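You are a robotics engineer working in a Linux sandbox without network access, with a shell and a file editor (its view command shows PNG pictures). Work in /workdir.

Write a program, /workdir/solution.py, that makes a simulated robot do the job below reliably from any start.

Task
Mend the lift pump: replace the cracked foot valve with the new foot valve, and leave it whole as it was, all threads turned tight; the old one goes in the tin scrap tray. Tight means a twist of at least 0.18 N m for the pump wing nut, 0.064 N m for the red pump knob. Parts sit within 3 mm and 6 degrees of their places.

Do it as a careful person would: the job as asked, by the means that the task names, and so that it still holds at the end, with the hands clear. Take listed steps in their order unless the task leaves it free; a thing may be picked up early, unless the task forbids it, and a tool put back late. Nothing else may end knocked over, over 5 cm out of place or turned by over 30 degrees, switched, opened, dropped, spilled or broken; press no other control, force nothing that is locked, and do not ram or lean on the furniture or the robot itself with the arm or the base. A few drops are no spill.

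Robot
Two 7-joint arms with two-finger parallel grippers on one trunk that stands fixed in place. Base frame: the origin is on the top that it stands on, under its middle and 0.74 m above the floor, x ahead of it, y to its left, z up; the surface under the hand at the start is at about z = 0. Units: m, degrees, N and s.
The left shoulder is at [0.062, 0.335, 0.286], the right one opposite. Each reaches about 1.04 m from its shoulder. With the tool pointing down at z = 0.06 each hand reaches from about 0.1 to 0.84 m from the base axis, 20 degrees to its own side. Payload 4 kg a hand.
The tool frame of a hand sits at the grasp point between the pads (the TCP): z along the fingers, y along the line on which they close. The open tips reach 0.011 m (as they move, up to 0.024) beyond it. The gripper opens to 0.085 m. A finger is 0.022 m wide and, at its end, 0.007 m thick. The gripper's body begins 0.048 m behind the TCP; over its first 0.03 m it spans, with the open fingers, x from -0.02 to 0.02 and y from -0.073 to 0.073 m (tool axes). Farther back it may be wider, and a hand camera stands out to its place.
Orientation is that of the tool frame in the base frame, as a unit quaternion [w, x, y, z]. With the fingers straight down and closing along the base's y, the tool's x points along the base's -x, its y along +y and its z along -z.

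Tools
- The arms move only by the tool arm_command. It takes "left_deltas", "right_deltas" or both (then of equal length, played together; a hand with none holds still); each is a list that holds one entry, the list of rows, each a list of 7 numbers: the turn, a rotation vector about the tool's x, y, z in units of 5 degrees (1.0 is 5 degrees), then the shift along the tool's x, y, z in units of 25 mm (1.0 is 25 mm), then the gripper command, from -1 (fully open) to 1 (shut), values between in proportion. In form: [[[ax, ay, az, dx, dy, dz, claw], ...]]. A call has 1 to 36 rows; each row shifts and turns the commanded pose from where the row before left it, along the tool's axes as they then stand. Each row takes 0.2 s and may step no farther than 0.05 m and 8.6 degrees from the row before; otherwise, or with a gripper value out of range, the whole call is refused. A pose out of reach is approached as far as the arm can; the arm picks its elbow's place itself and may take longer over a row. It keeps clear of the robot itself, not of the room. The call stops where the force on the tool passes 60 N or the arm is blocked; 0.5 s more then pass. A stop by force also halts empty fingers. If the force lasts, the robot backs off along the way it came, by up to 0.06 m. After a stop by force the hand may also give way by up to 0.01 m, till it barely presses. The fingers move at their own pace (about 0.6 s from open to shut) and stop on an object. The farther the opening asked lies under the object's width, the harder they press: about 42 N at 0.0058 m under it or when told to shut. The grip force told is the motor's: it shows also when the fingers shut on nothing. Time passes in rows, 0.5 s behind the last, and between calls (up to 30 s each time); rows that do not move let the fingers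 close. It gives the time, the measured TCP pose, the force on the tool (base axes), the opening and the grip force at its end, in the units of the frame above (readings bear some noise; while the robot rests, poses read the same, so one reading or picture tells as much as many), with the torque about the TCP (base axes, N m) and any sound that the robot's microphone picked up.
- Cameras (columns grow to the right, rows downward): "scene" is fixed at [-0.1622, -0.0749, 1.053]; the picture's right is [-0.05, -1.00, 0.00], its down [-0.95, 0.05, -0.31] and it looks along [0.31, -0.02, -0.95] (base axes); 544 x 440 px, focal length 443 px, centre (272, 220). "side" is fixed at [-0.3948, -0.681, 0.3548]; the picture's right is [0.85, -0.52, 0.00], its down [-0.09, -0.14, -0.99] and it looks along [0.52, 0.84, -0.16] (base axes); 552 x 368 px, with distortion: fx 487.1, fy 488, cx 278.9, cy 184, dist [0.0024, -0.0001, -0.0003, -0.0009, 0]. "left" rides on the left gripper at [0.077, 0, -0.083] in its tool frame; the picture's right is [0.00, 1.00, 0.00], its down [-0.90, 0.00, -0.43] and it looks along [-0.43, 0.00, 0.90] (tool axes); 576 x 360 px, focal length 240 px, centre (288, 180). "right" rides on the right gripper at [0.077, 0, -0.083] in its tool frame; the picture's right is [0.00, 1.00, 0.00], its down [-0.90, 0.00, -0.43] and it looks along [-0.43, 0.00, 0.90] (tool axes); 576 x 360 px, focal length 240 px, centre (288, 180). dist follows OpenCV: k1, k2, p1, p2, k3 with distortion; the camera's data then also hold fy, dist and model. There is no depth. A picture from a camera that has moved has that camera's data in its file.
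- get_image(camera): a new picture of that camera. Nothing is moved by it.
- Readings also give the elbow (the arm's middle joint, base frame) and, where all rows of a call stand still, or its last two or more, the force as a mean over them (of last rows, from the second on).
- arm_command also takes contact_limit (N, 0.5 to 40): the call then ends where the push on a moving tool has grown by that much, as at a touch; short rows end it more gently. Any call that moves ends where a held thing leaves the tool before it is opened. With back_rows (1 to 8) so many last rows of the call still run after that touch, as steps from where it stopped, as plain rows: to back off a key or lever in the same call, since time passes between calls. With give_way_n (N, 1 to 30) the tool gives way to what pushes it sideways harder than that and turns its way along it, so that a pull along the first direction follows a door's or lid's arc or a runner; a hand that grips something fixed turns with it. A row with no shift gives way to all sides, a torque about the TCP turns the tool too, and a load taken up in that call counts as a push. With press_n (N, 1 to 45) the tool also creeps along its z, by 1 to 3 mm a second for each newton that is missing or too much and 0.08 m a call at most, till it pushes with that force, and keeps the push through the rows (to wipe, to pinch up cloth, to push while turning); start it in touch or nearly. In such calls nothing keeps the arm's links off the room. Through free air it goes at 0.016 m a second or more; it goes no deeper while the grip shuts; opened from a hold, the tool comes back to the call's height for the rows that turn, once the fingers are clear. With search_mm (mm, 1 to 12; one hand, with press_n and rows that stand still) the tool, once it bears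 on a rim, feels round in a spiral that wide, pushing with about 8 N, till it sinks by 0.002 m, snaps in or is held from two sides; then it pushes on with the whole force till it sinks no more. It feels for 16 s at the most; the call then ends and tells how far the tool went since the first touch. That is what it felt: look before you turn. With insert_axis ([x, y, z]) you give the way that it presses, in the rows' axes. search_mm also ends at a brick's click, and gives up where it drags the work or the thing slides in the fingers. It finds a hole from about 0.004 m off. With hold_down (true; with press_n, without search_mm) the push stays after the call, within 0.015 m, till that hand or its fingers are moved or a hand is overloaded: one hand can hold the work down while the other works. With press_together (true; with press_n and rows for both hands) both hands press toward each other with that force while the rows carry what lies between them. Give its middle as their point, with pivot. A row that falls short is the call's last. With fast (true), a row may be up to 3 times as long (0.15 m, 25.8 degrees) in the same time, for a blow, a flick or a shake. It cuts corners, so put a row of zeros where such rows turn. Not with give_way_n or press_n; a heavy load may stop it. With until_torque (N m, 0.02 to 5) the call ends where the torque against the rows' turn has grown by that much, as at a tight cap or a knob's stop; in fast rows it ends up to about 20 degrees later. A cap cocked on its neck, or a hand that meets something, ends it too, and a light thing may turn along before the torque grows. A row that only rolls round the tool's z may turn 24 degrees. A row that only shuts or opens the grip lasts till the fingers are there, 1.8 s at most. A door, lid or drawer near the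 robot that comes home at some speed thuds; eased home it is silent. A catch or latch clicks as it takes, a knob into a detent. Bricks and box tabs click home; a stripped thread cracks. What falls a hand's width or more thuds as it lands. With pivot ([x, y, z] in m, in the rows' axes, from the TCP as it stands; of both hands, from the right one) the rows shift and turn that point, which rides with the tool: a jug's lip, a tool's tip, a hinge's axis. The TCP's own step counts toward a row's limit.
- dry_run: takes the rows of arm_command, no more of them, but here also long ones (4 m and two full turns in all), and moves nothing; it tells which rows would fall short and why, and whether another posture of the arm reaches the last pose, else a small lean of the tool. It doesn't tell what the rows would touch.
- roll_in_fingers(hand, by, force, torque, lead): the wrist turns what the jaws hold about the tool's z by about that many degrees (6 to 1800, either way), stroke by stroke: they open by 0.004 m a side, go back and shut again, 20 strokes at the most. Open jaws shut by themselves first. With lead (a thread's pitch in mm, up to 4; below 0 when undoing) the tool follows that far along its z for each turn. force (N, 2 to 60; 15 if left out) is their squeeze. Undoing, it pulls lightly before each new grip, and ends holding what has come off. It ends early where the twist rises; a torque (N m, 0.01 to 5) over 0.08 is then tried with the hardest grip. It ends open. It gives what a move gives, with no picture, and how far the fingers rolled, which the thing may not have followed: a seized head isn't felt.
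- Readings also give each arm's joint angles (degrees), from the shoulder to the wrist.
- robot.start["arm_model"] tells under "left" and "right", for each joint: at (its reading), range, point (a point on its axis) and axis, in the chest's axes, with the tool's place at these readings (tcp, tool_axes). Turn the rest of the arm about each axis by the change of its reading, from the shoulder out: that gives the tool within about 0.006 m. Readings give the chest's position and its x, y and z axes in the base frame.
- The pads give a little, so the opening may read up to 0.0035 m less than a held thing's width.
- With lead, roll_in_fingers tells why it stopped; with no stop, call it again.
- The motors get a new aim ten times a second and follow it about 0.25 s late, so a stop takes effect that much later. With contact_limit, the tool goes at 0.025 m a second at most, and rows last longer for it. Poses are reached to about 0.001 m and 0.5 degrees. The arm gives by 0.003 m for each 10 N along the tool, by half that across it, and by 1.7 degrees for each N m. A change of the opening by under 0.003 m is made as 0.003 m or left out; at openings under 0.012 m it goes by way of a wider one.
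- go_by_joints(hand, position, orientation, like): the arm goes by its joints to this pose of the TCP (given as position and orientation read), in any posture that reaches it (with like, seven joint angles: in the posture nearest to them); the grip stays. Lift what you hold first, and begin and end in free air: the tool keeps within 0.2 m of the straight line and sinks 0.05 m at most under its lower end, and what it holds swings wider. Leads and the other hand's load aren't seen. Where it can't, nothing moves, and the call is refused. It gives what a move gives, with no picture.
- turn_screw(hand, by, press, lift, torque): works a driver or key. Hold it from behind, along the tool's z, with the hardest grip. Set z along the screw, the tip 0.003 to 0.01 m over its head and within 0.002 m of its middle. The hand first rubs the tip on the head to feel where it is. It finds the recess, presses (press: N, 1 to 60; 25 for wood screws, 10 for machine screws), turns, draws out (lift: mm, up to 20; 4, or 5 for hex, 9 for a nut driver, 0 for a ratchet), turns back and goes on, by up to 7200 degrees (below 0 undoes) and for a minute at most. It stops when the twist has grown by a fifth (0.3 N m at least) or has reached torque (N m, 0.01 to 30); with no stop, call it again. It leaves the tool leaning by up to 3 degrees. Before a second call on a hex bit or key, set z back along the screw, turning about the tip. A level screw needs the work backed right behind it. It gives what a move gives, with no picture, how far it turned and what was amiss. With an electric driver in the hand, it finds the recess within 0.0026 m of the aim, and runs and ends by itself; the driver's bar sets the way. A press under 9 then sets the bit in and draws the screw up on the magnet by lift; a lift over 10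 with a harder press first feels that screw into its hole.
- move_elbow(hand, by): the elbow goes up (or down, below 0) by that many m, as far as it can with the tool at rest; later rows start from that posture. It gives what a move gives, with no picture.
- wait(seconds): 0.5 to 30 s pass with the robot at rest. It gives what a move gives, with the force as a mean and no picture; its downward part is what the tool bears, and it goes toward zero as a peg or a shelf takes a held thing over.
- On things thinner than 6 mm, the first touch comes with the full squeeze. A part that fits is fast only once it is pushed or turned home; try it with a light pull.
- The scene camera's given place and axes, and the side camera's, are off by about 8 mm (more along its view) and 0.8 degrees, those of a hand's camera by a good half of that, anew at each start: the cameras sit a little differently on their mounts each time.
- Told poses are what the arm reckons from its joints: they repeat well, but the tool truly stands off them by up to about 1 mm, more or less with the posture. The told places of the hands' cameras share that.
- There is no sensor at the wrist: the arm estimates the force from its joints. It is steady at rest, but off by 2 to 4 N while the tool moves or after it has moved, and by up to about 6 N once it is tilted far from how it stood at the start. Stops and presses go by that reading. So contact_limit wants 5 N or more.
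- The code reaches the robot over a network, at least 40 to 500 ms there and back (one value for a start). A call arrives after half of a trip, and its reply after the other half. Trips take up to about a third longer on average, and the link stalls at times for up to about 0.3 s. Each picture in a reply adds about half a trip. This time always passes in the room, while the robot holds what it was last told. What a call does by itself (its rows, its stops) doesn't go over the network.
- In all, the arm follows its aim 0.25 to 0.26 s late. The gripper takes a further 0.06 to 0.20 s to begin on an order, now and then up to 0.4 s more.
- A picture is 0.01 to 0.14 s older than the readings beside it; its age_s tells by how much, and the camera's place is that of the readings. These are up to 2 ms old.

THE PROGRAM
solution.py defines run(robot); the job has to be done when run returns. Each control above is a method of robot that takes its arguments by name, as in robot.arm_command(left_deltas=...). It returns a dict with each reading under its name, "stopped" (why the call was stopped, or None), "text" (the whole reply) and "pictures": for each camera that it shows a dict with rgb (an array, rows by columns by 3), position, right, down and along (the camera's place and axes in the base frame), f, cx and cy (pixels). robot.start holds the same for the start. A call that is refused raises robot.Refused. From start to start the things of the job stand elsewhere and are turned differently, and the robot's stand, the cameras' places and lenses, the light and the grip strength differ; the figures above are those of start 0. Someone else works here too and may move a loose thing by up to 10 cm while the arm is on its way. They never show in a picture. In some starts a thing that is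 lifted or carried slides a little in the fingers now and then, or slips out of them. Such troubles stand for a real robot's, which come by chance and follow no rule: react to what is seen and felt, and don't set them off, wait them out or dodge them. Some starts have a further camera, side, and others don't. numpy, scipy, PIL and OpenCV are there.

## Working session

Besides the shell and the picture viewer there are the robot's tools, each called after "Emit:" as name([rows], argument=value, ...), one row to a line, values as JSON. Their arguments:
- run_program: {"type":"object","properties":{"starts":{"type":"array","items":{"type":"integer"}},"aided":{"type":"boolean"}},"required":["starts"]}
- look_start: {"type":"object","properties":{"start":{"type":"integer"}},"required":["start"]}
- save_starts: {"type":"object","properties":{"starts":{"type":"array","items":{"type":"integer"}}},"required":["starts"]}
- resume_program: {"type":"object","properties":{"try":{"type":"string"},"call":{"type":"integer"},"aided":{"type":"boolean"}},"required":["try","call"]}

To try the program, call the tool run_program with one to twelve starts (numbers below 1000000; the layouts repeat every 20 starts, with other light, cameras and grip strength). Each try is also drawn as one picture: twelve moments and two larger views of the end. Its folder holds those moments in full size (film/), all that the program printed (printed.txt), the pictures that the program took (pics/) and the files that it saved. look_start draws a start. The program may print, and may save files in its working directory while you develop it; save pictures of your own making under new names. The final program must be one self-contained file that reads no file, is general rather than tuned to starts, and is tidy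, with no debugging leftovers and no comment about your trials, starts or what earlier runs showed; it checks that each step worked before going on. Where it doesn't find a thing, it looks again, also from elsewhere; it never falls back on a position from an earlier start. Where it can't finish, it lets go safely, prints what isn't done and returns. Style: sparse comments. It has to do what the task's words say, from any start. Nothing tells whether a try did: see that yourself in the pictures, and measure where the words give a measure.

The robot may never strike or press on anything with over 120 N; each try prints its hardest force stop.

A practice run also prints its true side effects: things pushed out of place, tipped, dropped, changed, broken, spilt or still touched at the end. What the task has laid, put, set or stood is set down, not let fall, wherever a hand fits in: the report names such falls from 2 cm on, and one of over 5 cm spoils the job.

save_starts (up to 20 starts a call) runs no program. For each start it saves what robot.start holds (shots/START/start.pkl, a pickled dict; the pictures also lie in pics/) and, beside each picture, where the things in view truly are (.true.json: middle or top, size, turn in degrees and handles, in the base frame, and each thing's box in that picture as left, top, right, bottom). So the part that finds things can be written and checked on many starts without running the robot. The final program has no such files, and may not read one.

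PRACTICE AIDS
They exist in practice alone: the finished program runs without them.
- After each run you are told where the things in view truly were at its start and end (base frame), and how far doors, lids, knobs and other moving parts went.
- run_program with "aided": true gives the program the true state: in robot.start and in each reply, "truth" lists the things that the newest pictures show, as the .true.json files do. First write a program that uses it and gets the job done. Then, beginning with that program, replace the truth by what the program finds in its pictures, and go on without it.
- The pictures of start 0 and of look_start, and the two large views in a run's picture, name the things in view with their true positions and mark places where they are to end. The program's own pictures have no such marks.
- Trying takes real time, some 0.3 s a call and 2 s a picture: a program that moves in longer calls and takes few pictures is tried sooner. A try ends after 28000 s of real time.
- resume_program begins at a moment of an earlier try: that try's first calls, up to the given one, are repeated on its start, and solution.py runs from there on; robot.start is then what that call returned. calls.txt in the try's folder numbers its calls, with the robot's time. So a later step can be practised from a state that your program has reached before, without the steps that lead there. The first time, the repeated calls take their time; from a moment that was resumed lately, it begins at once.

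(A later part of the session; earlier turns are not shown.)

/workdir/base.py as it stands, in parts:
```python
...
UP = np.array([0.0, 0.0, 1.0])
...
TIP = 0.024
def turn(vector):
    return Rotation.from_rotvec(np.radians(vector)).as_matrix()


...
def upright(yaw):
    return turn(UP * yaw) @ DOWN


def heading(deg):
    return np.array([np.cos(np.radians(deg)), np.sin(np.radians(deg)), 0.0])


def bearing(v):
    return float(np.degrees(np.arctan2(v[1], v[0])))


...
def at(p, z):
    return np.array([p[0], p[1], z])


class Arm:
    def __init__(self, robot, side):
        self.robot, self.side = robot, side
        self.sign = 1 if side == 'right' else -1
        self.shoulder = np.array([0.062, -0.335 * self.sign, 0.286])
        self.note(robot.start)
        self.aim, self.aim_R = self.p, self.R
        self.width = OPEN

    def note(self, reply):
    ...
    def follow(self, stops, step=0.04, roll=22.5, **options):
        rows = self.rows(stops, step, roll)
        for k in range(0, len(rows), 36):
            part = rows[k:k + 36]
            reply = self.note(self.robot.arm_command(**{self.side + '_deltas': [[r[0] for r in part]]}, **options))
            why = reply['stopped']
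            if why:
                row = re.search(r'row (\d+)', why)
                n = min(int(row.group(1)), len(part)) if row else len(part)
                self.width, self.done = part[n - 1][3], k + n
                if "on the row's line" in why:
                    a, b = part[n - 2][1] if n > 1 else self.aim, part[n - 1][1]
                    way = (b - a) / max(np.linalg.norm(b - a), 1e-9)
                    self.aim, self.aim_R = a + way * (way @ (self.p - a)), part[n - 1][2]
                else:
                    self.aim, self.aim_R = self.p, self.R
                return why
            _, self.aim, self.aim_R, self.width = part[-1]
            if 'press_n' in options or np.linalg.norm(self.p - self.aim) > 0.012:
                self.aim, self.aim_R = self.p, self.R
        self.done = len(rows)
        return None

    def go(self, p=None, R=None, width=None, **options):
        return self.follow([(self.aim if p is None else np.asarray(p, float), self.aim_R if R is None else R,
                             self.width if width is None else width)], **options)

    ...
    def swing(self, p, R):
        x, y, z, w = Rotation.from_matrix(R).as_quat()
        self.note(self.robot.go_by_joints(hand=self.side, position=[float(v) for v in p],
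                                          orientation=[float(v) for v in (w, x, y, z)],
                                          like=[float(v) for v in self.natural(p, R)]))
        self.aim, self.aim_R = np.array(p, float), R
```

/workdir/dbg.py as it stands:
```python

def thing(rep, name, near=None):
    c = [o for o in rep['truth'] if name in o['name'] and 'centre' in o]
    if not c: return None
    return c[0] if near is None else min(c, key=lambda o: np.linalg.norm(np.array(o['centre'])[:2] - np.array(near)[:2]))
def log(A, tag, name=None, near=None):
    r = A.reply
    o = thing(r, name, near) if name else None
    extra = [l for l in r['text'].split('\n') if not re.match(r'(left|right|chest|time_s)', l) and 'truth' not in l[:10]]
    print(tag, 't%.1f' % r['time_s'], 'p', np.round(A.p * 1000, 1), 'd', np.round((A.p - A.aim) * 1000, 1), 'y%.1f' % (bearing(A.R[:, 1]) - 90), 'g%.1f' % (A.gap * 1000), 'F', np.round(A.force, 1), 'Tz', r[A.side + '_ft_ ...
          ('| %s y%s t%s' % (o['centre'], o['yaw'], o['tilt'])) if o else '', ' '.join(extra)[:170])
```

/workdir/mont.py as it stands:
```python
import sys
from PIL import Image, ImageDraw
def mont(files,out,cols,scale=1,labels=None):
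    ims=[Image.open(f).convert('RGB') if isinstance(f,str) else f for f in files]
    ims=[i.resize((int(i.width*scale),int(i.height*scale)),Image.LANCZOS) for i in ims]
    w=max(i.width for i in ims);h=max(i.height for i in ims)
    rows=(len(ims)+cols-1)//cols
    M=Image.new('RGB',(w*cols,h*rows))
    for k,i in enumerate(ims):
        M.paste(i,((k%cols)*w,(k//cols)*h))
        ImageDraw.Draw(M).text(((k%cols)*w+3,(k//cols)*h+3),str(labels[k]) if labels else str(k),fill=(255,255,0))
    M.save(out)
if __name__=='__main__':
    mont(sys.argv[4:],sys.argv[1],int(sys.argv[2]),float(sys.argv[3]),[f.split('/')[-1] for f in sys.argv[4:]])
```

```bash
cd /workdir && cut -c1-175 runs/014_start0/printed.txt; ls runs/014_start0/pics;  python3 mont.py v/a.png 2 1.5 runs/014_start0/pics/01?_{right,side}.png
```

```text
above t10.9 p [ 228.2 -106.5  195.5] d [ 0.2 -0.5 -0. ] y-90.1 g0.0 F [-0.1  0.9  2. ] Tz 0.16 | [0.21, -0.101, 0.153] y-90.0 t0 
down t12.3 p [ 227.7 -106.7  173.1] d [-0.3 -0.7 -0.3] y-90.1 g0.0 F [ 0.3 -1.2  2. ] Tz 0.08 | [0.21, -0.101, 0.153] y-90.0 t0 
k5 t13.4 p [227.7 -94.7 173.1] d [-0.3  0.3 -0.4] y-90.0 g0.0 F [-0.3 -1.3  0. ] Tz 0.03 | [0.21, -0.101, 0.153] y-90.0 t0 
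k6 t14.4 p [224.9 -87.7 173.1] d [ 0.  -0.1 -0.4] y-90.0 g0.0 F [ 0.1 -1.4 -0.5] Tz 0.07 | [0.21, -0.101, 0.153] y-90.0 t0 
k7 t15.5 p [218.2 -84.9 173.1] d [ 0.7 -0.4 -0.4] y-90.1 g0.0 F [ 2.  -0.6 -0.4] Tz -0.01 | [0.21, -0.101, 0.153] y-60.0 t0 
k8 t16.5 p [209.8 -84.9 173.3] d [-0.2 -0.4 -0.2] y-90.0 g0.0 F [-0.8  0.  -0.6] Tz 0.02 | [0.21, -0.101, 0.153] y-35.0 t0 
k9 t17.4 p [202.3 -84.3 173.3] d [-0.2  0.2 -0.2] y-90.0 g0.0 F [ 0.7  0.3 -0.1] Tz 0.07 | [0.21, -0.101, 0.153] y-24.0 t0 
k10 t18.6 p [195.2 -87.6 173.5] d [ 0.1 -0.   0. ] y-90.0 g0.0 F [ 0.   1.8 -0.5] Tz 0.13 | [0.21, -0.101, 0.153] y-8.0 t0 
k11 t19.7 p [193.3 -94.1 174. ] d [1.3 0.9 0.5] y-90.0 g0.0 F [ 1.3  3.9 -1. ] Tz -0.02 | [0.21, -0.101, 0.153] y18.0 t0 
k12 t20.9 p [ 192.6 -103.7  174.4] d [0.6 2.3 1. ] y-89.8 g0.0 F [-0.8  6.5 -1.2] Tz 0.21 | [0.21, -0.101, 0.154] y60.0 t0 
k13 t21.8 p [ 191.8 -117.7  173.8] d [-0.2 -0.7  0.4] y-90.1 g0.0 F [-2.2 -0.9 -0.2] Tz -0.1 | [0.21, -0.101, 0.154] y85.0 t0 
k14 t22.5 p [ 194.5 -124.1  173.6] d [-0.6  0.3  0.1] y-90.1 g0.0 F [-1.7  1.1 -0.1] Tz -0.04 | [0.21, -0.101, 0.154] y87.0 t0 
k15 t23.3 p [ 201.8 -127.5  173.8] d [-0.7 -0.   0.3] y-90.0 g0.0 F [-3.4  1.2  0.5] Tz 0.0 | [0.21, -0.101, 0.154] y111.0 t0 
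k16 t24.0 p [ 210.2 -127.9  173.5] d [ 0.2 -0.4  0. ] y-90.1 g0.0 F [-2.2  0.2  0.6] Tz -0.07 | [0.21, -0.101, 0.154] y128.0 t0 
k17 t24.8 p [ 217.3 -127.4  173.3] d [-0.2  0.1 -0.2] y-90.1 g0.0 F [-2.9 -0.3  1.1] Tz -0.01 | [0.21, -0.101, 0.154] y148.0 t0 
k18 t25.5 p [ 225.2 -124.8  173.3] d [ 0.3 -0.4 -0.2] y-90.1 g0.0 F [-1.9 -1.8  1. ] Tz 0.0 | [0.21, -0.101, 0.154] y159.0 t0 
k19 t26.2 p [ 227.4 -117.3  173.2] d [-0.6 -0.3 -0.2] y-90.1 g0.0 F [-1.8 -3.2  1.7] Tz 0.02 | [0.21, -0.101, 0.154] y-174.0 t0 
k20 t27.0 p [ 228.4 -106.7  173.5] d [ 0.4 -0.7  0.1] y-90.1 g0.0 F [ 1.8 -4.4  1.2] Tz 0.06 | [0.21, -0.101, 0.154] y-134.0 t0 
k36 t30.7 p [ 228.6 -106.3  173.2] d [ 0.6 -0.3 -0.2] y-90.1 g0.0 F [ 0.3 -4.3  2.2] Tz 0.04 | [0.21, -0.101, 0.155] y-132.0 t0 
k52 t34.5 p [ 228.8 -106.6  173.4] d [ 0.8 -0.6 -0. ] y-90.1 g0.0 F [-0.4 -6.1  1.3] Tz 0.04 | [0.21, -0.101, 0.156] y-135.0 t0 
k20 t41.4 p [ 227.5 -103.1  174.2] d [-0.5  2.9  0.8] y-90.1 g0.0 F [-3.5 11.3  3.7] Tz -0.02 | [0.21, -0.101, 0.154] y-56.0 t0 
lim8 k20 t42.5 p [ 227.7 -105.1  174.5] d [-0.3  0.   1.1] y-90.1 g0.0 F [ 1.3 -0.4 -0.5] Tz 0.1 | [0.21, -0.101, 0.154] y-79.0 t0 stopped in row 1 (right hand): the force on 
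lim8 k4 t48.8 p [ 227.8 -102.4  173.4] d [-0.2 -0.  -0. ] y-90.2 g0.0 F [-0.6 -1.   1.5] Tz -0.04 | [0.21, -0.101, 0.153] y-68.0 t0 stopped in row 17 (right hand): the force o
lim8 k1 t50.8 p [ 225.8 -123.5  173.7] d [0.  4.  0.2] y-90.4 g0.0 F [-1.5 -1.5  1.2] Tz 0.14 | [0.21, -0.101, 0.153] y-90.0 t0 stopped in row 4 (right hand): the force on the
lim6 k1 t51.8 p [ 223.8 -123.2  173.6] d [0.  4.3 0.1] y-90.4 g0.0 F [-0.8 -1.7 -0.2] Tz 0.06 | [0.21, -0.101, 0.153] y-92.0 t0 stopped in row 1 (right hand): the force on the
lim6 k1 t52.9 p [ 223.3 -123.2  173.7] d [0.  4.3 0.2] y-90.4 g0.0 F [ 0.2 -1.7  0.2] Tz 0.08 | [0.21, -0.101, 0.153] y-93.0 t0 stopped in row 1 (right hand): the force on the
lim6 k1 t53.9 p [ 223.3 -123.3  173.7] d [0.  4.2 0.2] y-90.4 g0.0 F [ 1.1 -1.1  0.7] Tz 0.16 | [0.21, -0.101, 0.153] y-93.0 t0 stopped in row 1 (right hand): the force on the
lim6 k1 t54.9 p [ 223.3 -123.3  173.7] d [0.  4.2 0.2] y-90.4 g0.0 F [ 1.  -1.   0.2] Tz 0.13 | [0.21, -0.101, 0.153] y-93.0 t0 stopped in row 1 (right hand): the force on the
lim6 k1 t55.9 p [ 223.3 -123.4  173.8] d [0.  4.1 0.3] y-90.4 g0.0 F [ 1.1 -1.1  0. ] Tz 0.2 | [0.21, -0.101, 0.153] y-93.0 t0 stopped in row 1 (right hand): the force on the 
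lim6 k1 t56.9 p [ 223.3 -123.5  173.8] d [0.  4.  0.3] y-90.4 g0.0 F [ 1.3 -1.   0.4] Tz 0.12 | [0.21, -0.101, 0.153] y-93.0 t0 stopped in row 1 (right hand): the force on the
up t57.8 p [ 223.1 -124.2  224.6] d [-0.2  3.3  1.1] y-90.4 g0.0 F [-0.4 -1.7 -2.3] Tz 0.02 | [0.21, -0.101, 0.153] y-93.0 t0 
000_left.json
000_left.png
000_right.json
000_right.png
000_scene.json
000_scene.png
000_side.json
000_side.png
017_right.json
017_right.png
018_side.json
018_side.png
```

View /workdir/v/a.png

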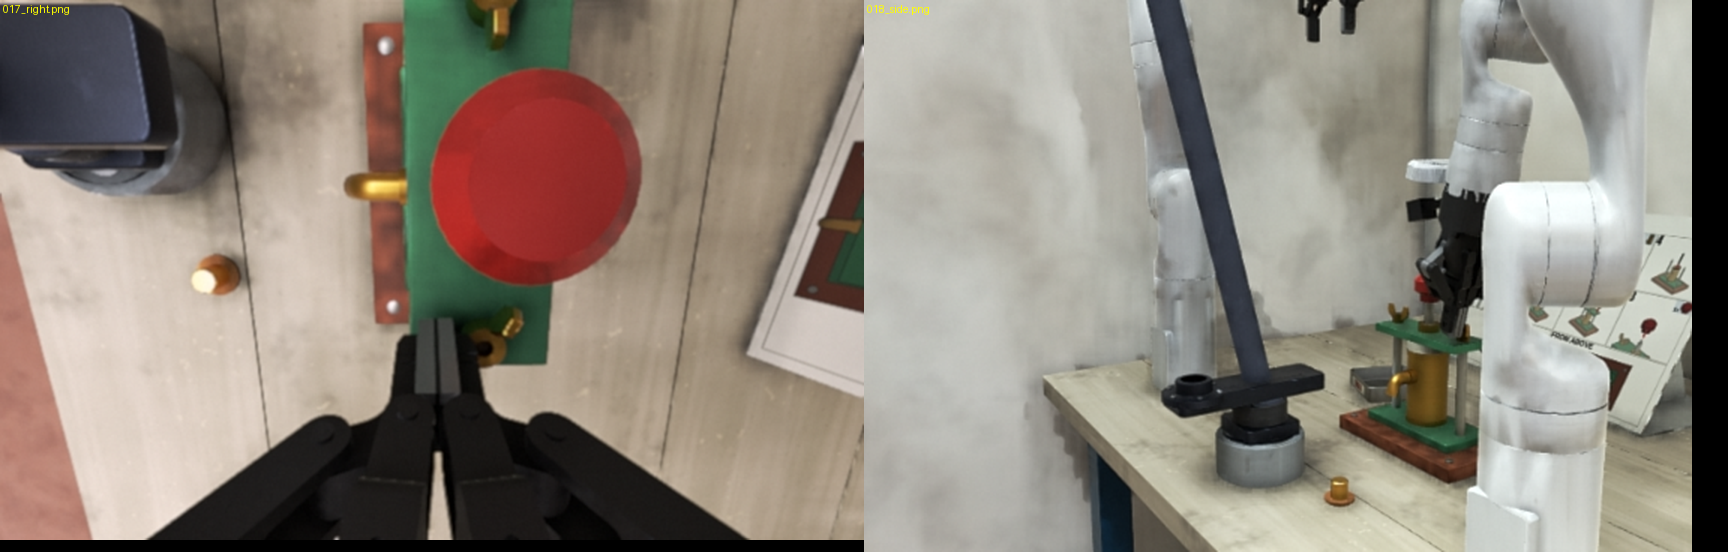

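```bash
cd /workdir && python3 - <<'E'
s=open('base.py').read()
old=s[s.index("                if \"on the row's line\" in why:"):s.index("                else:\n                    self.aim, self.aim_R = self.p, self.R\n                return why")]
new='''                if "on the row's line" in why:
                    line = [self.aim] + [r[1] for r in part]
                    near = [nearest_on(line[i - 1], line[i], self.p) for i in range(max(1, n - 3), n + 1)]
                    self.aim, self.aim_R = min(near, key=lambda q: np.linalg.norm(q - self.p)), part[n - 1][2]
'''
s=s.replace(old,new).replace('''class Arm:''','''def nearest_on(a, b, p):
    return a + (b - a) * np.clip((p - a) @ (b - a) / max((b - a) @ (b - a), 1e-12), 0, 1)


class Arm:''')
open('base.py','w').write(s)
E
cat > e2.py <<'E'

def run(robot):
    A = Arm(robot, 'right'); A.width = 0
    knob = np.array([0.21, -0.045, 0])
    def push(nut, side, n, tag):
        out = bearing(nut - knob); u = heading(out); v = heading(out + 90)
        R = upright(out)
        p0 = at(nut + u * 0.024 - side * v * 0.014, 0.174)
        A.go(at(A.aim, 0.25)); A.swing(at(p0, 0.25), R); A.go(p0)
        A.go(p0 + side * v * 0.012, contact_limit=5); log(A, tag + ' touch', 'wing nut', nut)
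        for i in range(n):
            A.follow([(A.aim + side * v * 0.0007, R, 0), (A.aim + side * v * 0.0007, R, 0), (A.aim + side * v * 0.0007, R, 0)]); log(A, tag, 'wing nut', nut)
            if np.linalg.norm(A.force) > 52: break
        A.go(A.aim - side * v * 0.012); log(A, tag + ' back', 'wing nut', nut)
    n1, n2 = np.array([0.21, -0.101, 0]), np.array([0.21, 0.011, 0])
    push(n2, 1, 9, 'undo2')
    push(n1, -1, 8, 'tight1')
    push(n1, 1, 12, 'undo1')
    push(n1, -1, 24, 'strip1')
E
cat base.py dbg.py e2.py > solution.py
```

```text
(no output)
```

Emit:
resume_program(try="014_start0", call=36, aided=true)

```text
start 0: the program ran to its end; ended at 157 s after 73 calls; force stops 0; side effects: pump nut1 is still touched; picture: runs/015_start0/film.png
truly, at the start (base frame, m): new foot valve middle [0.031, -0.11, 0.011], turned -149.0 degrees; pump barrel middle [0.19, -0.045, 0.075], turned -90.0 degrees; pump plunger middle [0.21, -0.045, 0.119], turned -90.0 degrees; white rod guide middle [0.21, -0.045, 0.123], turned -90.0 degrees; pump cover middle [0.21, -0.045, 0.142], turned -90.0 degrees; pump wing nut middle [0.21, 0.011, 0.153], turned -90.0 degrees; pump wing nut middle [0.21, -0.101, 0.153], turned -90.0 degrees; red pump knob middle [0.21, -0.045, 0.195], turned -90.0 degrees; tin scrap tray top [0.3, 0.136, 0.004], turned -111.0 degrees; leaflet middle [0.575, 0.014, 0.133], turned -99.0 degrees; tin scrap tray middle [0.3, 0.136, 0.012], turned -111.0 degrees
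truly, at the end (base frame, m): new foot valve middle [0.031, -0.11, 0.011], turned -149.0 degrees; pump barrel middle [0.19, -0.045, 0.075], turned -90.0 degrees; pump plunger middle [0.21, -0.045, 0.119], turned -90.0 degrees; white rod guide middle [0.21, -0.045, 0.123], turned -90.0 degrees; pump cover middle [0.21, -0.045, 0.142], turned -90.0 degrees; pump wing nut middle [0.21, 0.011, 0.153], turned -71.0 degrees; pump wing nut middle [0.21, -0.101, 0.153], turned -103.0 degrees; red pump knob middle [0.21, -0.045, 0.195], turned -90.0 degrees; tin scrap tray top [0.3, 0.136, 0.004], turned -111.0 degrees; tin scrap tray middle [0.3, 0.136, 0.012], turned -111.0 degrees; leaflet middle [0.575, 0.014, 0.133], turned -99.0 degrees
[ 2.6 -2.8  0.3] y-90.4 g0.0 F [ 8.1 -7.6  2. ] Tz -0.1 | [0.21, -0.101, 0.153] y-88.0 t0 
strip1 t137.8 p [ 219.8 -127.8  174.3] d [ 3.2 -2.8  0.3] y-90.4 g0.0 F [ 8.1 -7.8  2.1] Tz -0.08 | [0.21, -0.101, 0.153] y-88.0 t0 
strip1 t138.9 p [ 219.5 -127.9  174.4] d [ 3.6 -2.9  0.4] y-90.4 g0.0 F [ 8.7 -7.9  2. ] Tz -0.09 | [0.21, -0.101, 0.153] y-88.0 t0 
strip1 t140.1 p [ 218.2 -128.1  174.2] d [ 3.  -3.1  0.2] y-90.4 g0.0 F [ 9.3 -8.4  2.1] Tz -0.11 | [0.21, -0.101, 0.153] y-90.0 t0 
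strip1 t141.2 p [ 218.1 -128.2  174.2] d [ 3.6 -3.2  0.2] y-90.4 g0.0 F [ 9.  -8.4  2.1] Tz -0.11 | [0.21, -0.101, 0.153] y-90.0 t0 
strip1 t142.4 p [ 217.2 -128.3  174.2] d [ 3.4 -3.3  0.2] y-90.4 g0.0 F [ 9.6 -8.5  1.4] Tz -0.11 | [0.21, -0.101, 0.153] y-91.0 t0 
strip1 t143.5 p [ 216.7 -128.4  174.2] d [ 3.6 -3.4  0.2] y-90.5 g0.0 F [11.  -8.6  1.2] Tz -0.13 | [0.21, -0.101, 0.153] y-92.0 t0 
strip1 t144.7 p [ 216.6 -128.3  174.2] d [ 4.2 -3.3  0.2] y-90.5 g0.0 F [10.8 -8.6  1.2] Tz -0.13 | [0.21, -0.101, 0.153] y-93.0 t0 
strip1 t145.8 p [ 216.4 -128.3  174.2] d [ 4.7 -3.3  0.2] y-90.5 g0.0 F [11.5 -8.7  1.1] Tz -0.14 | [0.21, -0.101, 0.153] y-93.0 t0 
strip1 t147.0 p [ 215.8 -128.3  174.2] d [ 4.8 -3.3  0.2] y-90.5 g0.0 F [13.1 -8.8  0.9] Tz -0.15 | [0.21, -0.101, 0.153] y-95.0 t0 
strip1 t148.1 p [ 215.4 -128.3  174.2] d [ 5.1 -3.3  0.2] y-90.6 g0.0 F [13.8 -8.8  0.7] Tz -0.15 | [0.21, -0.101, 0.153] y-96.0 t0 
strip1 t149.3 p [ 215.1 -128.3  174.3] d [ 5.5 -3.3  0.3] y-90.6 g0.0 F [14.2 -8.8  0.6] Tz -0.16 | [0.21, -0.101, 0.153] y-97.0 t0 
strip1 t150.4 p [ 214.5 -128.2  174.4] d [ 5.6 -3.2  0.4] y-90.6 g0.0 F [15.6 -9.5  0.6] Tz -0.23 | [0.21, -0.101, 0.153] y-99.0 t0 
strip1 t151.6 p [ 214.4 -128.2  174.4] d [ 6.2 -3.2  0.4] y-90.6 g0.0 F [15.3 -9.5  0.6] Tz -0.23 | [0.21, -0.101, 0.153] y-99.0 t0 
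strip1 t152.7 p [ 214.1 -128.2  174.4] d [ 6.6 -3.2  0.4] y-90.6 g0.0 F [16.5 -9.7  0.4] Tz -0.24 | [0.21, -0.101, 0.153] y-100.0 t0 
strip1 t153.9 p [ 213.4 -128.4  174.2] d [ 6.6 -3.4  0.2] y-90.6 g0.0 F [18.1 -9.9  0.2] Tz -0.23 | [0.21, -0.101, 0.153] y-102.0 t0 
strip1 t155.0 p [ 213.1 -128.4  174.2] d [ 7.  -3.4  0.2] y-90.6 g0.0 F [ 18.8 -10.    0. ] Tz -0.23 | [0.21, -0.101, 0.153] y-103.0 t0 
strip1 t156.2 p [ 212.9 -128.3  174.2] d [ 7.5 -3.3  0.2] y-90.8 g0.0 F [ 19.1 -10.   -0.1] Tz -0.23 | [0.21, -0.101, 0.153] y-103.0 t0 
strip1 back t156.9 p [ 216.  -127.6  173.8] d [-1.4 -2.6 -0.2] y-90.1 g0.0 F [-2.2 -3.8  2.1] Tz 0.07 | [0.21, -0.101, 0.153] y-103.0 t0
```

```bash
cd /workdir && cut -c1-155 runs/015_start0/printed.txt
```

```text
undo2 touch t71.9 p [224.1  34.3 174.2] d [ 0.1 -0.7  0.2] y90.0 g0.0 F [-0.3  0.6  1.2] Tz 0.01 | [0.21, 0.011, 0.153] y-85.0 t0 stopped in row 1 (right h
undo2 t73.0 p [223.   35.6 174. ] d [-0.3  0.6  0. ] y-269.9 g0.0 F [-0.3 -0.2  0.9] Tz 0.04 | [0.21, 0.011, 0.153] y-85.0 t0 
undo2 t74.2 p [223.   35.6 174.2] d [0.4 0.6 0.2] y-269.9 g0.0 F [-0.3 -0.3  0.9] Tz 0.04 | [0.21, 0.011, 0.153] y-85.0 t0 
undo2 t75.3 p [222.5  35.6 174.1] d [0.6 0.6 0.1] y-269.9 g0.0 F [ 1.5 -0.1  0.6] Tz 0.0 | [0.21, 0.011, 0.153] y-85.0 t0 
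undo2 t76.5 p [222.5  35.5 174.1] d [1.3 0.5 0.1] y90.0 g0.0 F [3.1 1.8 0.1] Tz 0.01 | [0.21, 0.011, 0.153] y-85.0 t0 
undo2 t77.6 p [222.6  35.3 174. ] d [2.1 0.3 0. ] y90.0 g0.0 F [ 4.9  1.9 -0.2] Tz 0.01 | [0.21, 0.011, 0.153] y-85.0 t0 
undo2 t78.7 p [220.8  35.3 174.2] d [1.  0.3 0.2] y-269.9 g0.0 F [4.3 1.8 0.3] Tz 0.0 | [0.21, 0.011, 0.153] y-79.0 t0 
undo2 t79.9 p [220.4  35.3 174.3] d [1.3 0.3 0.3] y-269.9 g0.0 F [2.8 1.6 0.4] Tz -0.02 | [0.21, 0.011, 0.153] y-77.0 t0 
undo2 t81.0 p [218.2  35.2 174.2] d [-0.2  0.2  0.2] y-269.8 g0.0 F [ 1.6 -0.3  1.2] Tz -0.02 | [0.21, 0.011, 0.153] y-71.0 t0 
undo2 t82.2 p [218.2  35.2 174.2] d [0.5 0.2 0.2] y-269.8 g0.0 F [ 0.6 -0.1  1.2] Tz -0.01 | [0.21, 0.011, 0.153] y-71.0 t0 
undo2 back t82.9 p [229.7  34.9 174.3] d [ 0.  -0.1  0.3] y90.0 g0.0 F [-1.  -0.7  1.6] Tz 0.06 | [0.21, 0.011, 0.153] y-71.0 t0 
tight1 touch t96.3 p [ 223.3 -125.   173.5] d [ 0.   0.  -0.5] y-90.2 g0.0 F [-0.1 -0.1  0.8] Tz 0.29 | [0.21, -0.101, 0.153] y-93.0 t0 stopped in row 1 (r
tight1 t97.4 p [ 223.2 -125.   173.5] d [ 0.6  0.  -0.5] y-90.3 g0.0 F [ 2.  -0.7  0.9] Tz 0.28 | [0.21, -0.101, 0.153] y-93.0 t0 
tight1 t98.6 p [ 223.2 -125.   173.5] d [ 1.3  0.  -0.5] y-90.3 g0.0 F [ 2.2 -0.8  0.8] Tz 0.28 | [0.21, -0.101, 0.153] y-93.0 t0 
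tight1 t99.7 p [ 223.2 -125.   173.5] d [ 2.   0.  -0.5] y-90.3 g0.0 F [ 4.5 -1.4  0.5] Tz 0.26 | [0.21, -0.101, 0.153] y-93.0 t0 
tight1 t100.8 p [ 223.2 -125.   173.5] d [ 2.7  0.  -0.5] y-90.4 g0.0 F [ 6.7 -2.   0. ] Tz 0.26 | [0.21, -0.101, 0.153] y-93.0 t0 
tight1 t102.0 p [ 223.1 -125.   173.5] d [ 3.3  0.  -0.5] y-90.4 g0.0 F [ 6.7 -2.  -0. ] Tz 0.26 | [0.21, -0.101, 0.153] y-93.0 t0 
tight1 t103.1 p [ 223.1 -125.   173.6] d [ 4.   0.  -0.4] y-90.4 g0.0 F [ 9.1 -2.7 -0.4] Tz 0.25 | [0.21, -0.101, 0.153] y-93.0 t0 
tight1 t104.3 p [ 223.  -125.   173.6] d [ 4.6  0.  -0.4] y-90.5 g0.0 F [11.4 -3.3 -0.8] Tz 0.23 | [0.21, -0.101, 0.153] y-93.0 t0 
tight1 t105.4 p [ 223.  -125.   173.6] d [ 5.3  0.  -0.4] y-90.5 g0.0 F [11.3 -3.3 -0.9] Tz 0.23 | [0.21, -0.101, 0.153] y-93.0 t0 
tight1 back t106.2 p [ 230.  -125.5  173.7] d [ 0.3 -0.5 -0.3] y-90.2 g0.0 F [-1.6 -0.3  0.5] Tz 0.1 | [0.21, -0.101, 0.153] y-93.0 t0 
undo1 touch t110.0 p [ 195.1 -126.6  173.8] d [-0.9 -1.6 -0.2] y-90.2 g0.0 F [-0.5 -2.7  0.7] Tz 0.04 | [0.21, -0.101, 0.153] y-93.0 t0 stopped in row 1 (r
undo1 t111.2 p [ 194.8 -126.3  173.8] d [-1.9 -1.3 -0.2] y-90.3 g0.0 F [-0.4 -4.7  1.9] Tz 0.01 | [0.21, -0.101, 0.153] y-93.0 t0 
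undo1 t112.4 p [ 194.8 -126.4  173.8] d [-2.6 -1.4 -0.2] y-90.2 g0.0 F [-2.4 -2.9  1.9] Tz 0.04 | [0.21, -0.101, 0.153] y-93.0 t0 
undo1 t113.5 p [ 194.9 -126.4  173.8] d [-3.2 -1.4 -0.2] y-90.2 g0.0 F [-4.4 -4.1  2.8] Tz 0.04 | [0.21, -0.101, 0.153] y-93.0 t0 
undo1 t114.7 p [ 194.9 -126.4  173.8] d [-3.9 -1.4 -0.2] y-90.0 g0.0 F [-6.7 -3.5  3.1] Tz 0.08 | [0.21, -0.101, 0.153] y-93.0 t0 
undo1 t115.8 p [ 194.9 -126.4  173.8] d [-4.6 -1.4 -0.2] y-90.0 g0.0 F [-6.7 -3.5  3.2] Tz 0.07 | [0.21, -0.101, 0.153] y-93.0 t0 
undo1 t117.0 p [ 195.  -126.4  173.8] d [-5.2 -1.4 -0.2] y-89.9 g0.0 F [-9.1 -2.9  3.5] Tz 0.09 | [0.21, -0.101, 0.153] y-92.0 t0 
undo1 t118.1 p [ 196.7 -126.7  173.6] d [-4.2 -1.7 -0.4] y-90.0 g0.0 F [-8.7 -3.2  2.9] Tz 0.11 | [0.21, -0.101, 0.153] y-88.0 t0 
undo1 t119.3 p [ 198.5 -126.7  173.9] d [-3.1 -1.7 -0.1] y-90.2 g0.0 F [-6.6 -3.6  2.4] Tz 0.11 | [0.21, -0.101, 0.153] y-83.0 t0 
undo1 t120.4 p [ 199.7 -126.9  173.8] d [-2.6 -1.9 -0.2] y-90.2 g0.0 F [-5.4 -3.9  2. ] Tz 0.06 | [0.21, -0.101, 0.153] y-80.0 t0 
undo1 t121.5 p [ 200.2 -126.8  173.8] d [-2.8 -1.8 -0.2] y-90.2 g0.0 F [-4.7 -4.2  1.9] Tz 0.05 | [0.21, -0.101, 0.153] y-78.0 t0 
undo1 t122.7 p [ 201.9 -126.4  173.8] d [-1.8 -1.4 -0.2] y-90.3 g0.0 F [-3.  -4.2  1.6] Tz 0.03 | [0.21, -0.101, 0.153] y-72.0 t0 
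undo1 t123.8 p [ 202.3 -126.3  173.8] d [-2.1 -1.3 -0.2] y-90.3 g0.0 F [-2.5 -4.6  1.7] Tz 0.03 | [0.21, -0.101, 0.153] y-71.0 t0 
undo1 back t124.6 p [ 191.7 -124.7  173.9] d [-0.7  0.3 -0.1] y-90.2 g0.0 F [-1.7 -1.1  0.7] Tz 0.01 | [0.21, -0.101, 0.153] y-71.0 t0 
strip1 touch t128.6 p [ 222.2 -127.5  174.4] d [ 0.  -2.5  0.4] y-90.2 g0.0 F [-0.1 -3.   2.6] Tz -0.06 | [0.21, -0.101, 0.153] y-86.0 t0 stopped in row 1 
strip1 t129.7 p [ 222.1 -127.4  174.4] d [ 0.6 -2.4  0.4] y-90.2 g0.0 F [ 1.4 -4.8  2.8] Tz -0.05 | [0.21, -0.101, 0.153] y-86.0 t0 
strip1 t130.9 p [ 222.1 -127.4  174.4] d [ 1.3 -2.4  0.4] y-90.3 g0.0 F [ 3.6 -5.3  2.5] Tz -0.06 | [0.21, -0.101, 0.153] y-86.0 t0 
strip1 t132.1 p [ 222.1 -127.5  174.4] d [ 2.  -2.5  0.4] y-90.3 g0.0 F [ 3.6 -5.4  2.4] Tz -0.06 | [0.21, -0.101, 0.153] y-86.0 t0 
strip1 t133.2 p [ 221.7 -127.5  174.4] d [ 2.3 -2.5  0.4] y-90.3 g0.0 F [ 5.  -5.8  2.2] Tz -0.07 | [0.21, -0.101, 0.153] y-86.0 t0 
strip1 t134.4 p [ 221.4 -127.7  174.5] d [ 2.7 -2.7  0.5] y-90.3 g0.0 F [ 5.1 -5.9  2.1] Tz -0.06 | [0.21, -0.101, 0.153] y-86.0 t0 
strip1 t135.5 p [ 220.3 -127.7  174.2] d [ 2.3 -2.7  0.2] y-90.3 g0.0 F [ 6.3 -6.   1.8] Tz -0.1 | [0.21, -0.101, 0.153] y-86.0 t0 
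strip1 t136.7 p [ 219.9 -127.8  174.3] d [ 2.6 -2.8  0.3] y-90.4 g0.0 F [ 8.1 -7.6  2. ] Tz -0.1 | [0.21, -0.101, 0.153] y-88.0 t0 
strip1 t137.8 p [ 219.8 -127.8  174.3] d [ 3.2 -2.8  0.3] y-90.4 g0.0 F [ 8.1 -7.8  2.1] Tz -0.08 | [0.21, -0.101, 0.153] y-88.0 t0 
strip1 t138.9 p [ 219.5 -127.9  174.4] d [ 3.6 -2.9  0.4] y-90.4 g0.0 F [ 8.7 -7.9  2. ] Tz -0.09 | [0.21, -0.101, 0.153] y-88.0 t0 
strip1 t140.1 p [ 218.2 -128.1  174.2] d [ 3.  -3.1  0.2] y-90.4 g0.0 F [ 9.3 -8.4  2.1] Tz -0.11 | [0.21, -0.101, 0.153] y-90.0 t0 
strip1 t141.2 p [ 218.1 -128.2  174.2] d [ 3.6 -3.2  0.2] y-90.4 g0.0 F [ 9.  -8.4  2.1] Tz -0.11 | [0.21, -0.101, 0.153] y-90.0 t0 
strip1 t142.4 p [ 217.2 -128.3  174.2] d [ 3.4 -3.3  0.2] y-90.4 g0.0 F [ 9.6 -8.5  1.4] Tz -0.11 | [0.21, -0.101, 0.153] y-91.0 t0 
strip1 t143.5 p [ 216.7 -128.4  174.2] d [ 3.6 -3.4  0.2] y-90.5 g0.0 F [11.  -8.6  1.2] Tz -0.13 | [0.21, -0.101, 0.153] y-92.0 t0 
strip1 t144.7 p [ 216.6 -128.3  174.2] d [ 4.2 -3.3  0.2] y-90.5 g0.0 F [10.8 -8.6  1.2] Tz -0.13 | [0.21, -0.101, 0.153] y-93.0 t0 
strip1 t145.8 p [ 216.4 -128.3  174.2] d [ 4.7 -3.3  0.2] y-90.5 g0.0 F [11.5 -8.7  1.1] Tz -0.14 | [0.21, -0.101, 0.153] y-93.0 t0 
strip1 t147.0 p [ 215.8 -128.3  174.2] d [ 4.8 -3.3  0.2] y-90.5 g0.0 F [13.1 -8.8  0.9] Tz -0.15 | [0.21, -0.101, 0.153] y-95.0 t0 
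strip1 t148.1 p [ 215.4 -128.3  174.2] d [ 5.1 -3.3  0.2] y-90.6 g0.0 F [13.8 -8.8  0.7] Tz -0.15 | [0.21, -0.101, 0.153] y-96.0 t0 
strip1 t149.3 p [ 215.1 -128.3  174.3] d [ 5.5 -3.3  0.3] y-90.6 g0.0 F [14.2 -8.8  0.6] Tz -0.16 | [0.21, -0.101, 0.153] y-97.0 t0 
strip1 t150.4 p [ 214.5 -128.2  174.4] d [ 5.6 -3.2  0.4] y-90.6 g0.0 F [15.6 -9.5  0.6] Tz -0.23 | [0.21, -0.101, 0.153] y-99.0 t0 
strip1 t151.6 p [ 214.4 -128.2  174.4] d [ 6.2 -3.2  0.4] y-90.6 g0.0 F [15.3 -9.5  0.6] Tz -0.23 | [0.21, -0.101, 0.153] y-99.0 t0 
strip1 t152.7 p [ 214.1 -128.2  174.4] d [ 6.6 -3.2  0.4] y-90.6 g0.0 F [16.5 -9.7  0.4] Tz -0.24 | [0.21, -0.101, 0.153] y-100.0 t0 
strip1 t153.9 p [ 213.4 -128.4  174.2] d [ 6.6 -3.4  0.2] y-90.6 g0.0 F [18.1 -9.9  0.2] Tz -0.23 | [0.21, -0.101, 0.153] y-102.0 t0 
strip1 t155.0 p [ 213.1 -128.4  174.2] d [ 7.  -3.4  0.2] y-90.6 g0.0 F [ 18.8 -10.    0. ] Tz -0.23 | [0.21, -0.101, 0.153] y-103.0 t0 
strip1 t156.2 p [ 212.9 -128.3  174.2] d [ 7.5 -3.3  0.2] y-90.8 g0.0 F [ 19.1 -10.   -0.1] Tz -0.23 | [0.21, -0.101, 0.153] y-103.0 t0 
strip1 back t156.9 p [ 216.  -127.6  173.8] d [-1.4 -2.6 -0.2] y-90.1 g0.0 F [-2.2 -3.8  2.1] Tz 0.07 | [0.21, -0.101, 0.153] y-103.0 t0 
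```

```bash
cd /workdir && cat > e2.py <<'E'

def run(robot):
    A = Arm(robot, 'right'); A.width = 0
    knob = np.array([0.21, -0.045, 0])
    n1, n2 = np.array([0.21, -0.101, 0]), np.array([0.21, 0.011, 0])
    R = A.R
    way = heading(-103 - 90)
    for i in range(14):
        A.follow([(A.aim + way * 0.002, R, 0)] * 3); log(A, 'strip', 'wing nut', n1)
        if np.linalg.norm(A.force) > 52: break
    A.go(A.aim - way * 0.02); A.go(at(A.aim, 0.26))
    nut = n2
    out = 90; u = heading(out); v = heading(out + 90)
    yaw = -90
    R = turn(v * 12) @ upright(yaw)
    def place(a, z):
        return at(nut + 0.0235 * heading(a), z) - R[:, 2] * TIP
    a = -71 + 180 - 90
    A.swing(at(place(a, 0.2), 0.26), R)
    A.go(place(a, 0.172)); A.go(place(a, 0.151), contact_limit=6); log(A, 'down', 'wing nut', nut)
    a0 = a
    z = lambda a: 0.151 + (a - a0) / 360 * 0.001
    for i in range(18):
        a += 22.5; A.go(place(a, z(a))); log(A, 'a%d' % a, 'wing nut', nut)
    for n in (32, 32, 4, 4, 4):
        A.follow([(place(a + 22.5 * (j + 1), z(a + 22.5 * j)), R, 0) for j in range(n)]); a += 22.5 * n; log(A, 'a%d' % a, 'wing nut', nut)
    A.go(A.aim + UP * 0.03); log(A, 'up', 'wing nut', nut)
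E
cat base.py dbg.py e2.py > solution.py
```

```text
(no output)
```

Emit:
resume_program(try="015_start0", call=109, aided=true)

```text
start 0: the program ran to its end; ended at 212 s after 43 calls; force stops 0; side effects: none; picture: runs/016_start0/film.png
truly, at the start (base frame, m): new foot valve middle [0.031, -0.11, 0.011], turned -149.0 degrees; pump barrel middle [0.19, -0.045, 0.075], turned -90.0 degrees; pump plunger middle [0.21, -0.045, 0.119], turned -90.0 degrees; white rod guide middle [0.21, -0.045, 0.123], turned -90.0 degrees; pump cover middle [0.21, -0.045, 0.142], turned -90.0 degrees; pump wing nut middle [0.21, 0.011, 0.153], turned -90.0 degrees; pump wing nut middle [0.21, -0.101, 0.153], turned -90.0 degrees; red pump knob middle [0.21, -0.045, 0.195], turned -90.0 degrees; tin scrap tray top [0.3, 0.136, 0.004], turned -111.0 degrees; leaflet middle [0.575, 0.014, 0.133], turned -99.0 degrees; tin scrap tray middle [0.3, 0.136, 0.012], turned -111.0 degrees
truly, at the end (base frame, m): new foot valve middle [0.031, -0.11, 0.011], turned -149.0 degrees; pump barrel middle [0.19, -0.045, 0.075], turned -90.0 degrees; pump plunger middle [0.21, -0.045, 0.119], turned -90.0 degrees; white rod guide middle [0.21, -0.045, 0.123], turned -90.0 degrees; pump cover middle [0.21, -0.045, 0.142], turned -90.0 degrees; pump wing nut middle [0.21, 0.011, 0.159], turned -162.0 degrees; pump wing nut middle [0.21, -0.101, 0.153], turned -127.0 degrees; red pump knob middle [0.21, -0.045, 0.195], turned -90.0 degrees; tin scrap tray top [0.3, 0.136, 0.004], turned -111.0 degrees; tin scrap tray middle [0.3, 0.136, 0.012], turned -111.0 degrees; leaflet middle [0.575, 0.014, 0.133], turned -99.0 degrees
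 [194.7  33.3 174.5] d [ 0.3 -0.2 -0.3] y-90.1 g0.0 F [-1.2 -0.7  0.3] Tz -0.01 | [0.21, 0.011, 0.153] y-16.0 t0 
a154 t184.1 p [189.   26.7 174.8] d [ 0.1  0.4 -0.1] y-90.1 g0.0 F [ 0.2  1.5 -0.3] Tz -0.06 | [0.21, 0.011, 0.153] y6.0 t0 
a176 t184.8 p [186.5  17.1 174.7] d [-0.  -0.3 -0.2] y-90.1 g0.0 F [-1.9  0.4  1.5] Tz 0.01 | [0.21, 0.011, 0.153] y29.0 t0 
a199 t185.6 p [187.9   8.3 174.6] d [ 0.1 -0.  -0.4] y-90.1 g0.0 F [-3.3  1.3  0.9] Tz 0.11 | [0.21, 0.011, 0.154] y58.0 t0 
a221 t186.3 p [192.6   0.5 175.1] d [0.2 0.1 0. ] y-90.1 g0.0 F [-2.5 -0.4  0.9] Tz 0.04 | [0.21, 0.011, 0.154] y80.0 t0 
a244 t187.1 p [198.7  -4.8 175.4] d [-1.   0.3  0.3] y-90.0 g0.0 F [-4.4  1.4  2.2] Tz 0.04 | [0.21, 0.011, 0.154] y105.0 t0 
a266 t187.8 p [208.9  -7.8 175.5] d [ 0.4 -0.3  0.4] y-90.1 g0.0 F [-1.1 -1.5  1.8] Tz -0.05 | [0.21, 0.011, 0.154] y135.0 t0 
a289 t188.6 p [217.7  -6.5 175.3] d [ 0.1 -0.3  0. ] y-90.1 g0.0 F [-1.8 -1.7  2.5] Tz 0.01 | [0.21, 0.011, 0.154] y155.0 t0 
a311 t189.3 p [226.4  -2.4 175.7] d [ 0.8 -0.8  0.4] y-90.1 g0.0 F [-1.  -1.6  2.8] Tz -0.1 | [0.21, 0.011, 0.154] y173.0 t0 
a334 t190.1 p [231.6   6.3 175.9] d [0.5 0.6 0.5] y-90.1 g0.0 F [-0.7 -1.8  2.5] Tz 0.02 | [0.21, 0.011, 0.154] y-158.0 t0 
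a356 t190.8 p [233.5  14.4 175.7] d [ 0.1 -0.2  0.3] y-90.1 g0.0 F [-0.6 -3.4  3. ] Tz 0.05 | [0.21, 0.011, 0.154] y-134.0 t0 
a379 t191.6 p [232.3  23.5 175.6] d [ 0.1 -0.2  0.2] y-90.1 g0.0 F [-1.5 -2.   1.6] Tz 0.08 | [0.21, 0.011, 0.154] y-115.0 t0 
a401 t192.4 p [227.4  31.1 175.7] d [-0.2 -0.4  0.2] y-90.1 g0.0 F [ 0.8 -2.5  0.8] Tz 0.06 | [0.21, 0.011, 0.154] y-100.0 t0 
a424 t193.2 p [220.7  36.5 175.8] d [ 0.4 -0.6  0.2] y-90.1 g0.0 F [ 2.7 -1.9  1. ] Tz 0.11 | [0.21, 0.011, 0.154] y-76.0 t0 
a1144 t200.1 p [220.3  37.2 177.8] d [-0.   0.1  0.3] y-90.0 g0.0 F [ 0.6 -2.8  1.1] Tz 0.12 | [0.21, 0.011, 0.156] y-76.0 t0 
a1864 t207.1 p [220.8  37.3 179.9] d [0.5 0.2 0.4] y-90.0 g0.0 F [ 1.2 -1.7  2. ] Tz 0.03 | [0.21, 0.011, 0.158] y-77.0 t0 
a1954 t208.4 p [188.7  26.7 179.7] d [-0.2  0.4 -0.1] y-90.0 g0.0 F [1.4 0.2 2.5] Tz -0.06 | [0.21, 0.011, 0.158] y6.0 t0 
a2044 t209.8 p [199.3  -6.2 179.9] d [-0.4 -1.1 -0.1] y-90.1 g0.0 F [-3.2  0.5  1. ] Tz 0.21 | [0.21, 0.011, 0.159] y107.0 t0 
a2134 t211.1 p [231.8   5.2 180.1] d [ 0.7 -0.5 -0.2] y-90.1 g0.0 F [-0.9 -1.8  1.6] Tz 0.1 | [0.21, 0.011, 0.159] y-162.0 t0 
up t211.9 p [231.4   5.5 210.4] d [ 0.3 -0.2  0.2] y-90.1 g0.0 F [-2.3 -0.8  0.2] Tz 0.05 | [0.21, 0.011, 0.159] y-162.0 t0
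```

```bash
cd /workdir && cut -c1-175 runs/016_start0/printed.txt | head -22
```

```text
strip t158.1 p [ 216.1 -127.8  173.8] d [ 2.  -0.4 -0. ] y-90.3 g0.0 F [ 2.5 -6.6  3.2] Tz 0.04 | [0.21, -0.101, 0.153] y-103.0 t0 
strip t159.2 p [ 215.9 -127.8  173.8] d [ 3.8 -0.8 -0. ] y-90.3 g0.0 F [ 6.9 -7.7  2.4] Tz 0.01 | [0.21, -0.101, 0.153] y-103.0 t0 
strip t160.4 p [ 215.6 -127.8  173.9] d [ 5.5 -1.2  0.1] y-90.4 g0.0 F [ 11.4 -10.6   2.2] Tz 0.0 | [0.21, -0.101, 0.153] y-104.0 t0 
strip t161.5 p [ 213.5 -128.2  173.9] d [ 5.4 -2.   0.1] y-90.5 g0.0 F [ 12.7 -11.6   2.5] Tz 0.0 | [0.21, -0.101, 0.153] y-104.0 t0 
strip t162.7 p [ 213.2 -128.2  173.9] d [ 7.1 -2.4  0.1] y-90.6 g0.0 F [ 16.8 -13.4   2.2] Tz -0.01 | [0.21, -0.101, 0.153] y-104.0 t0 
strip t163.8 p [ 212.7 -128.1  173.8] d [ 8.6 -2.7 -0. ] y-90.6 g0.0 F [ 19.3 -13.9   1.8] Tz -0.05 | [0.21, -0.101, 0.153] y-106.0 t0 
strip t165.0 p [ 211.4 -128.   173.9] d [ 9.3 -3.   0.1] y-91.0 g0.0 F [ 22.5 -14.5   1.4] Tz -0.05 | [0.21, -0.101, 0.153] y-109.0 t0 
strip t166.1 p [ 210.1 -127.5  174.1] d [10.  -2.9  0.3] y-91.0 g0.0 F [ 25.1 -17.    1.6] Tz -0.08 | [0.21, -0.101, 0.153] y-113.0 t0 
strip t167.3 p [ 209.6 -127.3  173.7] d [11.5 -3.2 -0.1] y-91.0 g0.0 F [ 27.1 -17.8   1.4] Tz -0.07 | [0.21, -0.101, 0.153] y-115.0 t0 
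strip t168.4 p [ 208.4 -126.7  173.9] d [0. 0. 0.] y-91.1 g0.0 F [ 29.6 -18.4   0.8] Tz -0.08 | [0.21, -0.101, 0.153] y-118.0 t0 
strip t169.6 p [ 207.3 -126.5  173.5] d [ 0.9 -0.2 -0.4] y-90.2 g0.0 F [ 31.4 -18.7  -1.3] Tz -0.07 | [0.21, -0.101, 0.153] y-122.0 t0 
strip t170.7 p [ 206.8 -126.3  173.5] d [ 2.3 -0.4 -0.4] y-90.3 g0.0 F [ 33.6 -18.8  -1.2] Tz -0.08 | [0.21, -0.101, 0.153] y-124.0 t0 
strip t171.9 p [ 206.2 -125.9  173.8] d [ 3.6 -0.4 -0.1] y-90.2 g0.0 F [ 35.1 -19.1  -1.9] Tz -0.11 | [0.21, -0.101, 0.153] y-126.0 t0 
strip t173.0 p [ 205.8 -125.8  173.8] d [ 5.1 -0.8 -0.1] y-90.1 g0.0 F [ 36.6 -17.   -2.8] Tz -0.11 | [0.21, -0.101, 0.153] y-127.0 t0 
down t179.6 p [232.2  23.6 174.2] d [-0.  -0.  -0.2] y-90.1 g0.0 F [-1.  -1.3  3.1] Tz 0.35 | [0.21, 0.011, 0.153] y-71.0 t0 
a41 t180.3 p [227.2  31.4 174.4] d [-0.4 -0.2 -0.2] y-90.1 g0.0 F [-0.8 -0.9  1.9] Tz 0.13 | [0.21, 0.011, 0.153] y-71.0 t0 
a64 t181.1 p [220.4  36.7 174.5] d [ 0.1 -0.4 -0.1] y-90.1 g0.0 F [-1.5 -1.5 -0.3] Tz 0.05 | [0.21, 0.011, 0.153] y-71.0 t0 
a86 t181.8 p [211.3  39.3 174.2] d [-0.1 -0.1 -0.4] y-90.1 g0.0 F [ 0.6 -1.9 -0.3] Tz 0.08 | [0.21, 0.011, 0.153] y-63.0 t0 
a109 t182.6 p [202.2  38.7 174.6] d [-0.1  0.5 -0.1] y-90.0 g0.0 F [-0.8 -1.3 -0.9] Tz 0.0 | [0.21, 0.011, 0.153] y-38.0 t0 
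a131 t183.3 p [194.7  33.3 174.5] d [ 0.3 -0.2 -0.3] y-90.1 g0.0 F [-1.2 -0.7  0.3] Tz -0.01 | [0.21, 0.011, 0.153] y-16.0 t0 
a154 t184.1 p [189.   26.7 174.8] d [ 0.1  0.4 -0.1] y-90.1 g0.0 F [ 0.2  1.5 -0.3] Tz -0.06 | [0.21, 0.011, 0.153] y6.0 t0 
a176 t184.8 p [186.5  17.1 174.7] d [-0.  -0.3 -0.2] y-90.1 g0.0 F [-1.9  0.4  1.5] Tz 0.01 | [0.21, 0.011, 0.153] y29.0 t0 
```

```bash
cd /workdir && cat > e2.py <<'E'

def run(robot):
    A = Arm(robot, 'right'); A.width = 0
    nut = np.array([0.21, 0.011, 0])
    v = heading(180)
    R = turn(v * 12) @ upright(-90)
    def place(a, z):
        return at(nut + 0.0235 * heading(a), z) - R[:, 2] * TIP
    A.swing(place(2125, 0.186), R); A.go(place(2125, 0.157)); A.follow([(place(2145, .157), R, 0), (place(2162, .157), R, 0)]); log(A, 'pushed', 'wing nut', nut)
    A.go(A.aim + UP * 0.03)
    A.go(at(nut, 0.21), upright(-135), 0.03); A.go(at(nut, 0.175)); A.go(width=0.009); log(A, 'grip', 'wing nut', nut)
    z = 0.175
    for y in range(-125, -44, 10):
        A.go(R=upright(y)); A.go(at(nut, z + 0.003)); log(A, 'pull %d' % y, 'wing nut', nut)
        if A.p[2] > z + 0.002: break
        A.go(at(nut, z))
    A.go(at(nut, 0.195)); A.go(R=upright(-45)); log(A, 'lifted', 'wing nut', nut)
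    robot.get_image(camera='right')
    for d in ([0.002, 0.001], [-0.001, 0.003], [0, 0]):
        A.go(at(nut + at(d, 0), 0.185)); A.go(at(nut + at(d, 0), 0.170), contact_limit=5); log(A, 'touch %s' % d, 'wing nut', nut)
        A.follow([(A.aim, A.aim_R, A.width)] * 2, press_n=8, search_mm=4); log(A, 'search', 'wing nut', nut); print(A.reply['text'][-400:] if d[0] > 0 else '')
        p = A.p.copy()
        if d != [0, 0]: A.go(at(A.aim, 0.19))
    A.go(R=upright(-135), p=A.aim - UP * 0.0003); log(A, 'turned', 'wing nut', nut)
    A.go(A.aim + UP * 0.004); log(A, 'pull', 'wing nut', nut)
    A.go(A.aim - UP * 0.002); A.go(width=0.03); A.go(at(nut, 0.21)); log(A, 'left', 'wing nut', nut)
    a = 45 + 22 + 90
    A.swing(place(a, 0.186), R); A.go(width=0); A.go(place(a, 0.156), contact_limit=6); log(A, 'down', 'wing nut', nut)
    a0 = a
    z = lambda a: max(0.151, 0.157 + (a - a0) / 360 * 0.001)
    for n in (32, 32, 16):
        A.follow([(place(a - 22.5 * (j + 1), z(a - 22.5 * j)), R, 0) for j in range(n)]); a -= 22.5 * n; log(A, 'a%d' % a, 'wing nut', nut)
    A.follow([(place(a - 15 * (j + 1), z(a - 15 * j)), R, 0) for j in range(36)], contact_limit=22); a -= 15 * A.done; log(A, 'a%d' % a, 'wing nut', nut)
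    A.follow([(place(a + 30, .151), R, 0), (place(a + 45, .151), R, 0)])
    A.go(A.aim + UP * 0.03); log(A, 'up', 'wing nut', nut)
E
cat base.py dbg.py e2.py > solution.py; tail -1 runs/016_start0/calls.txt
```

```text
152 211.9 s arm_command
```

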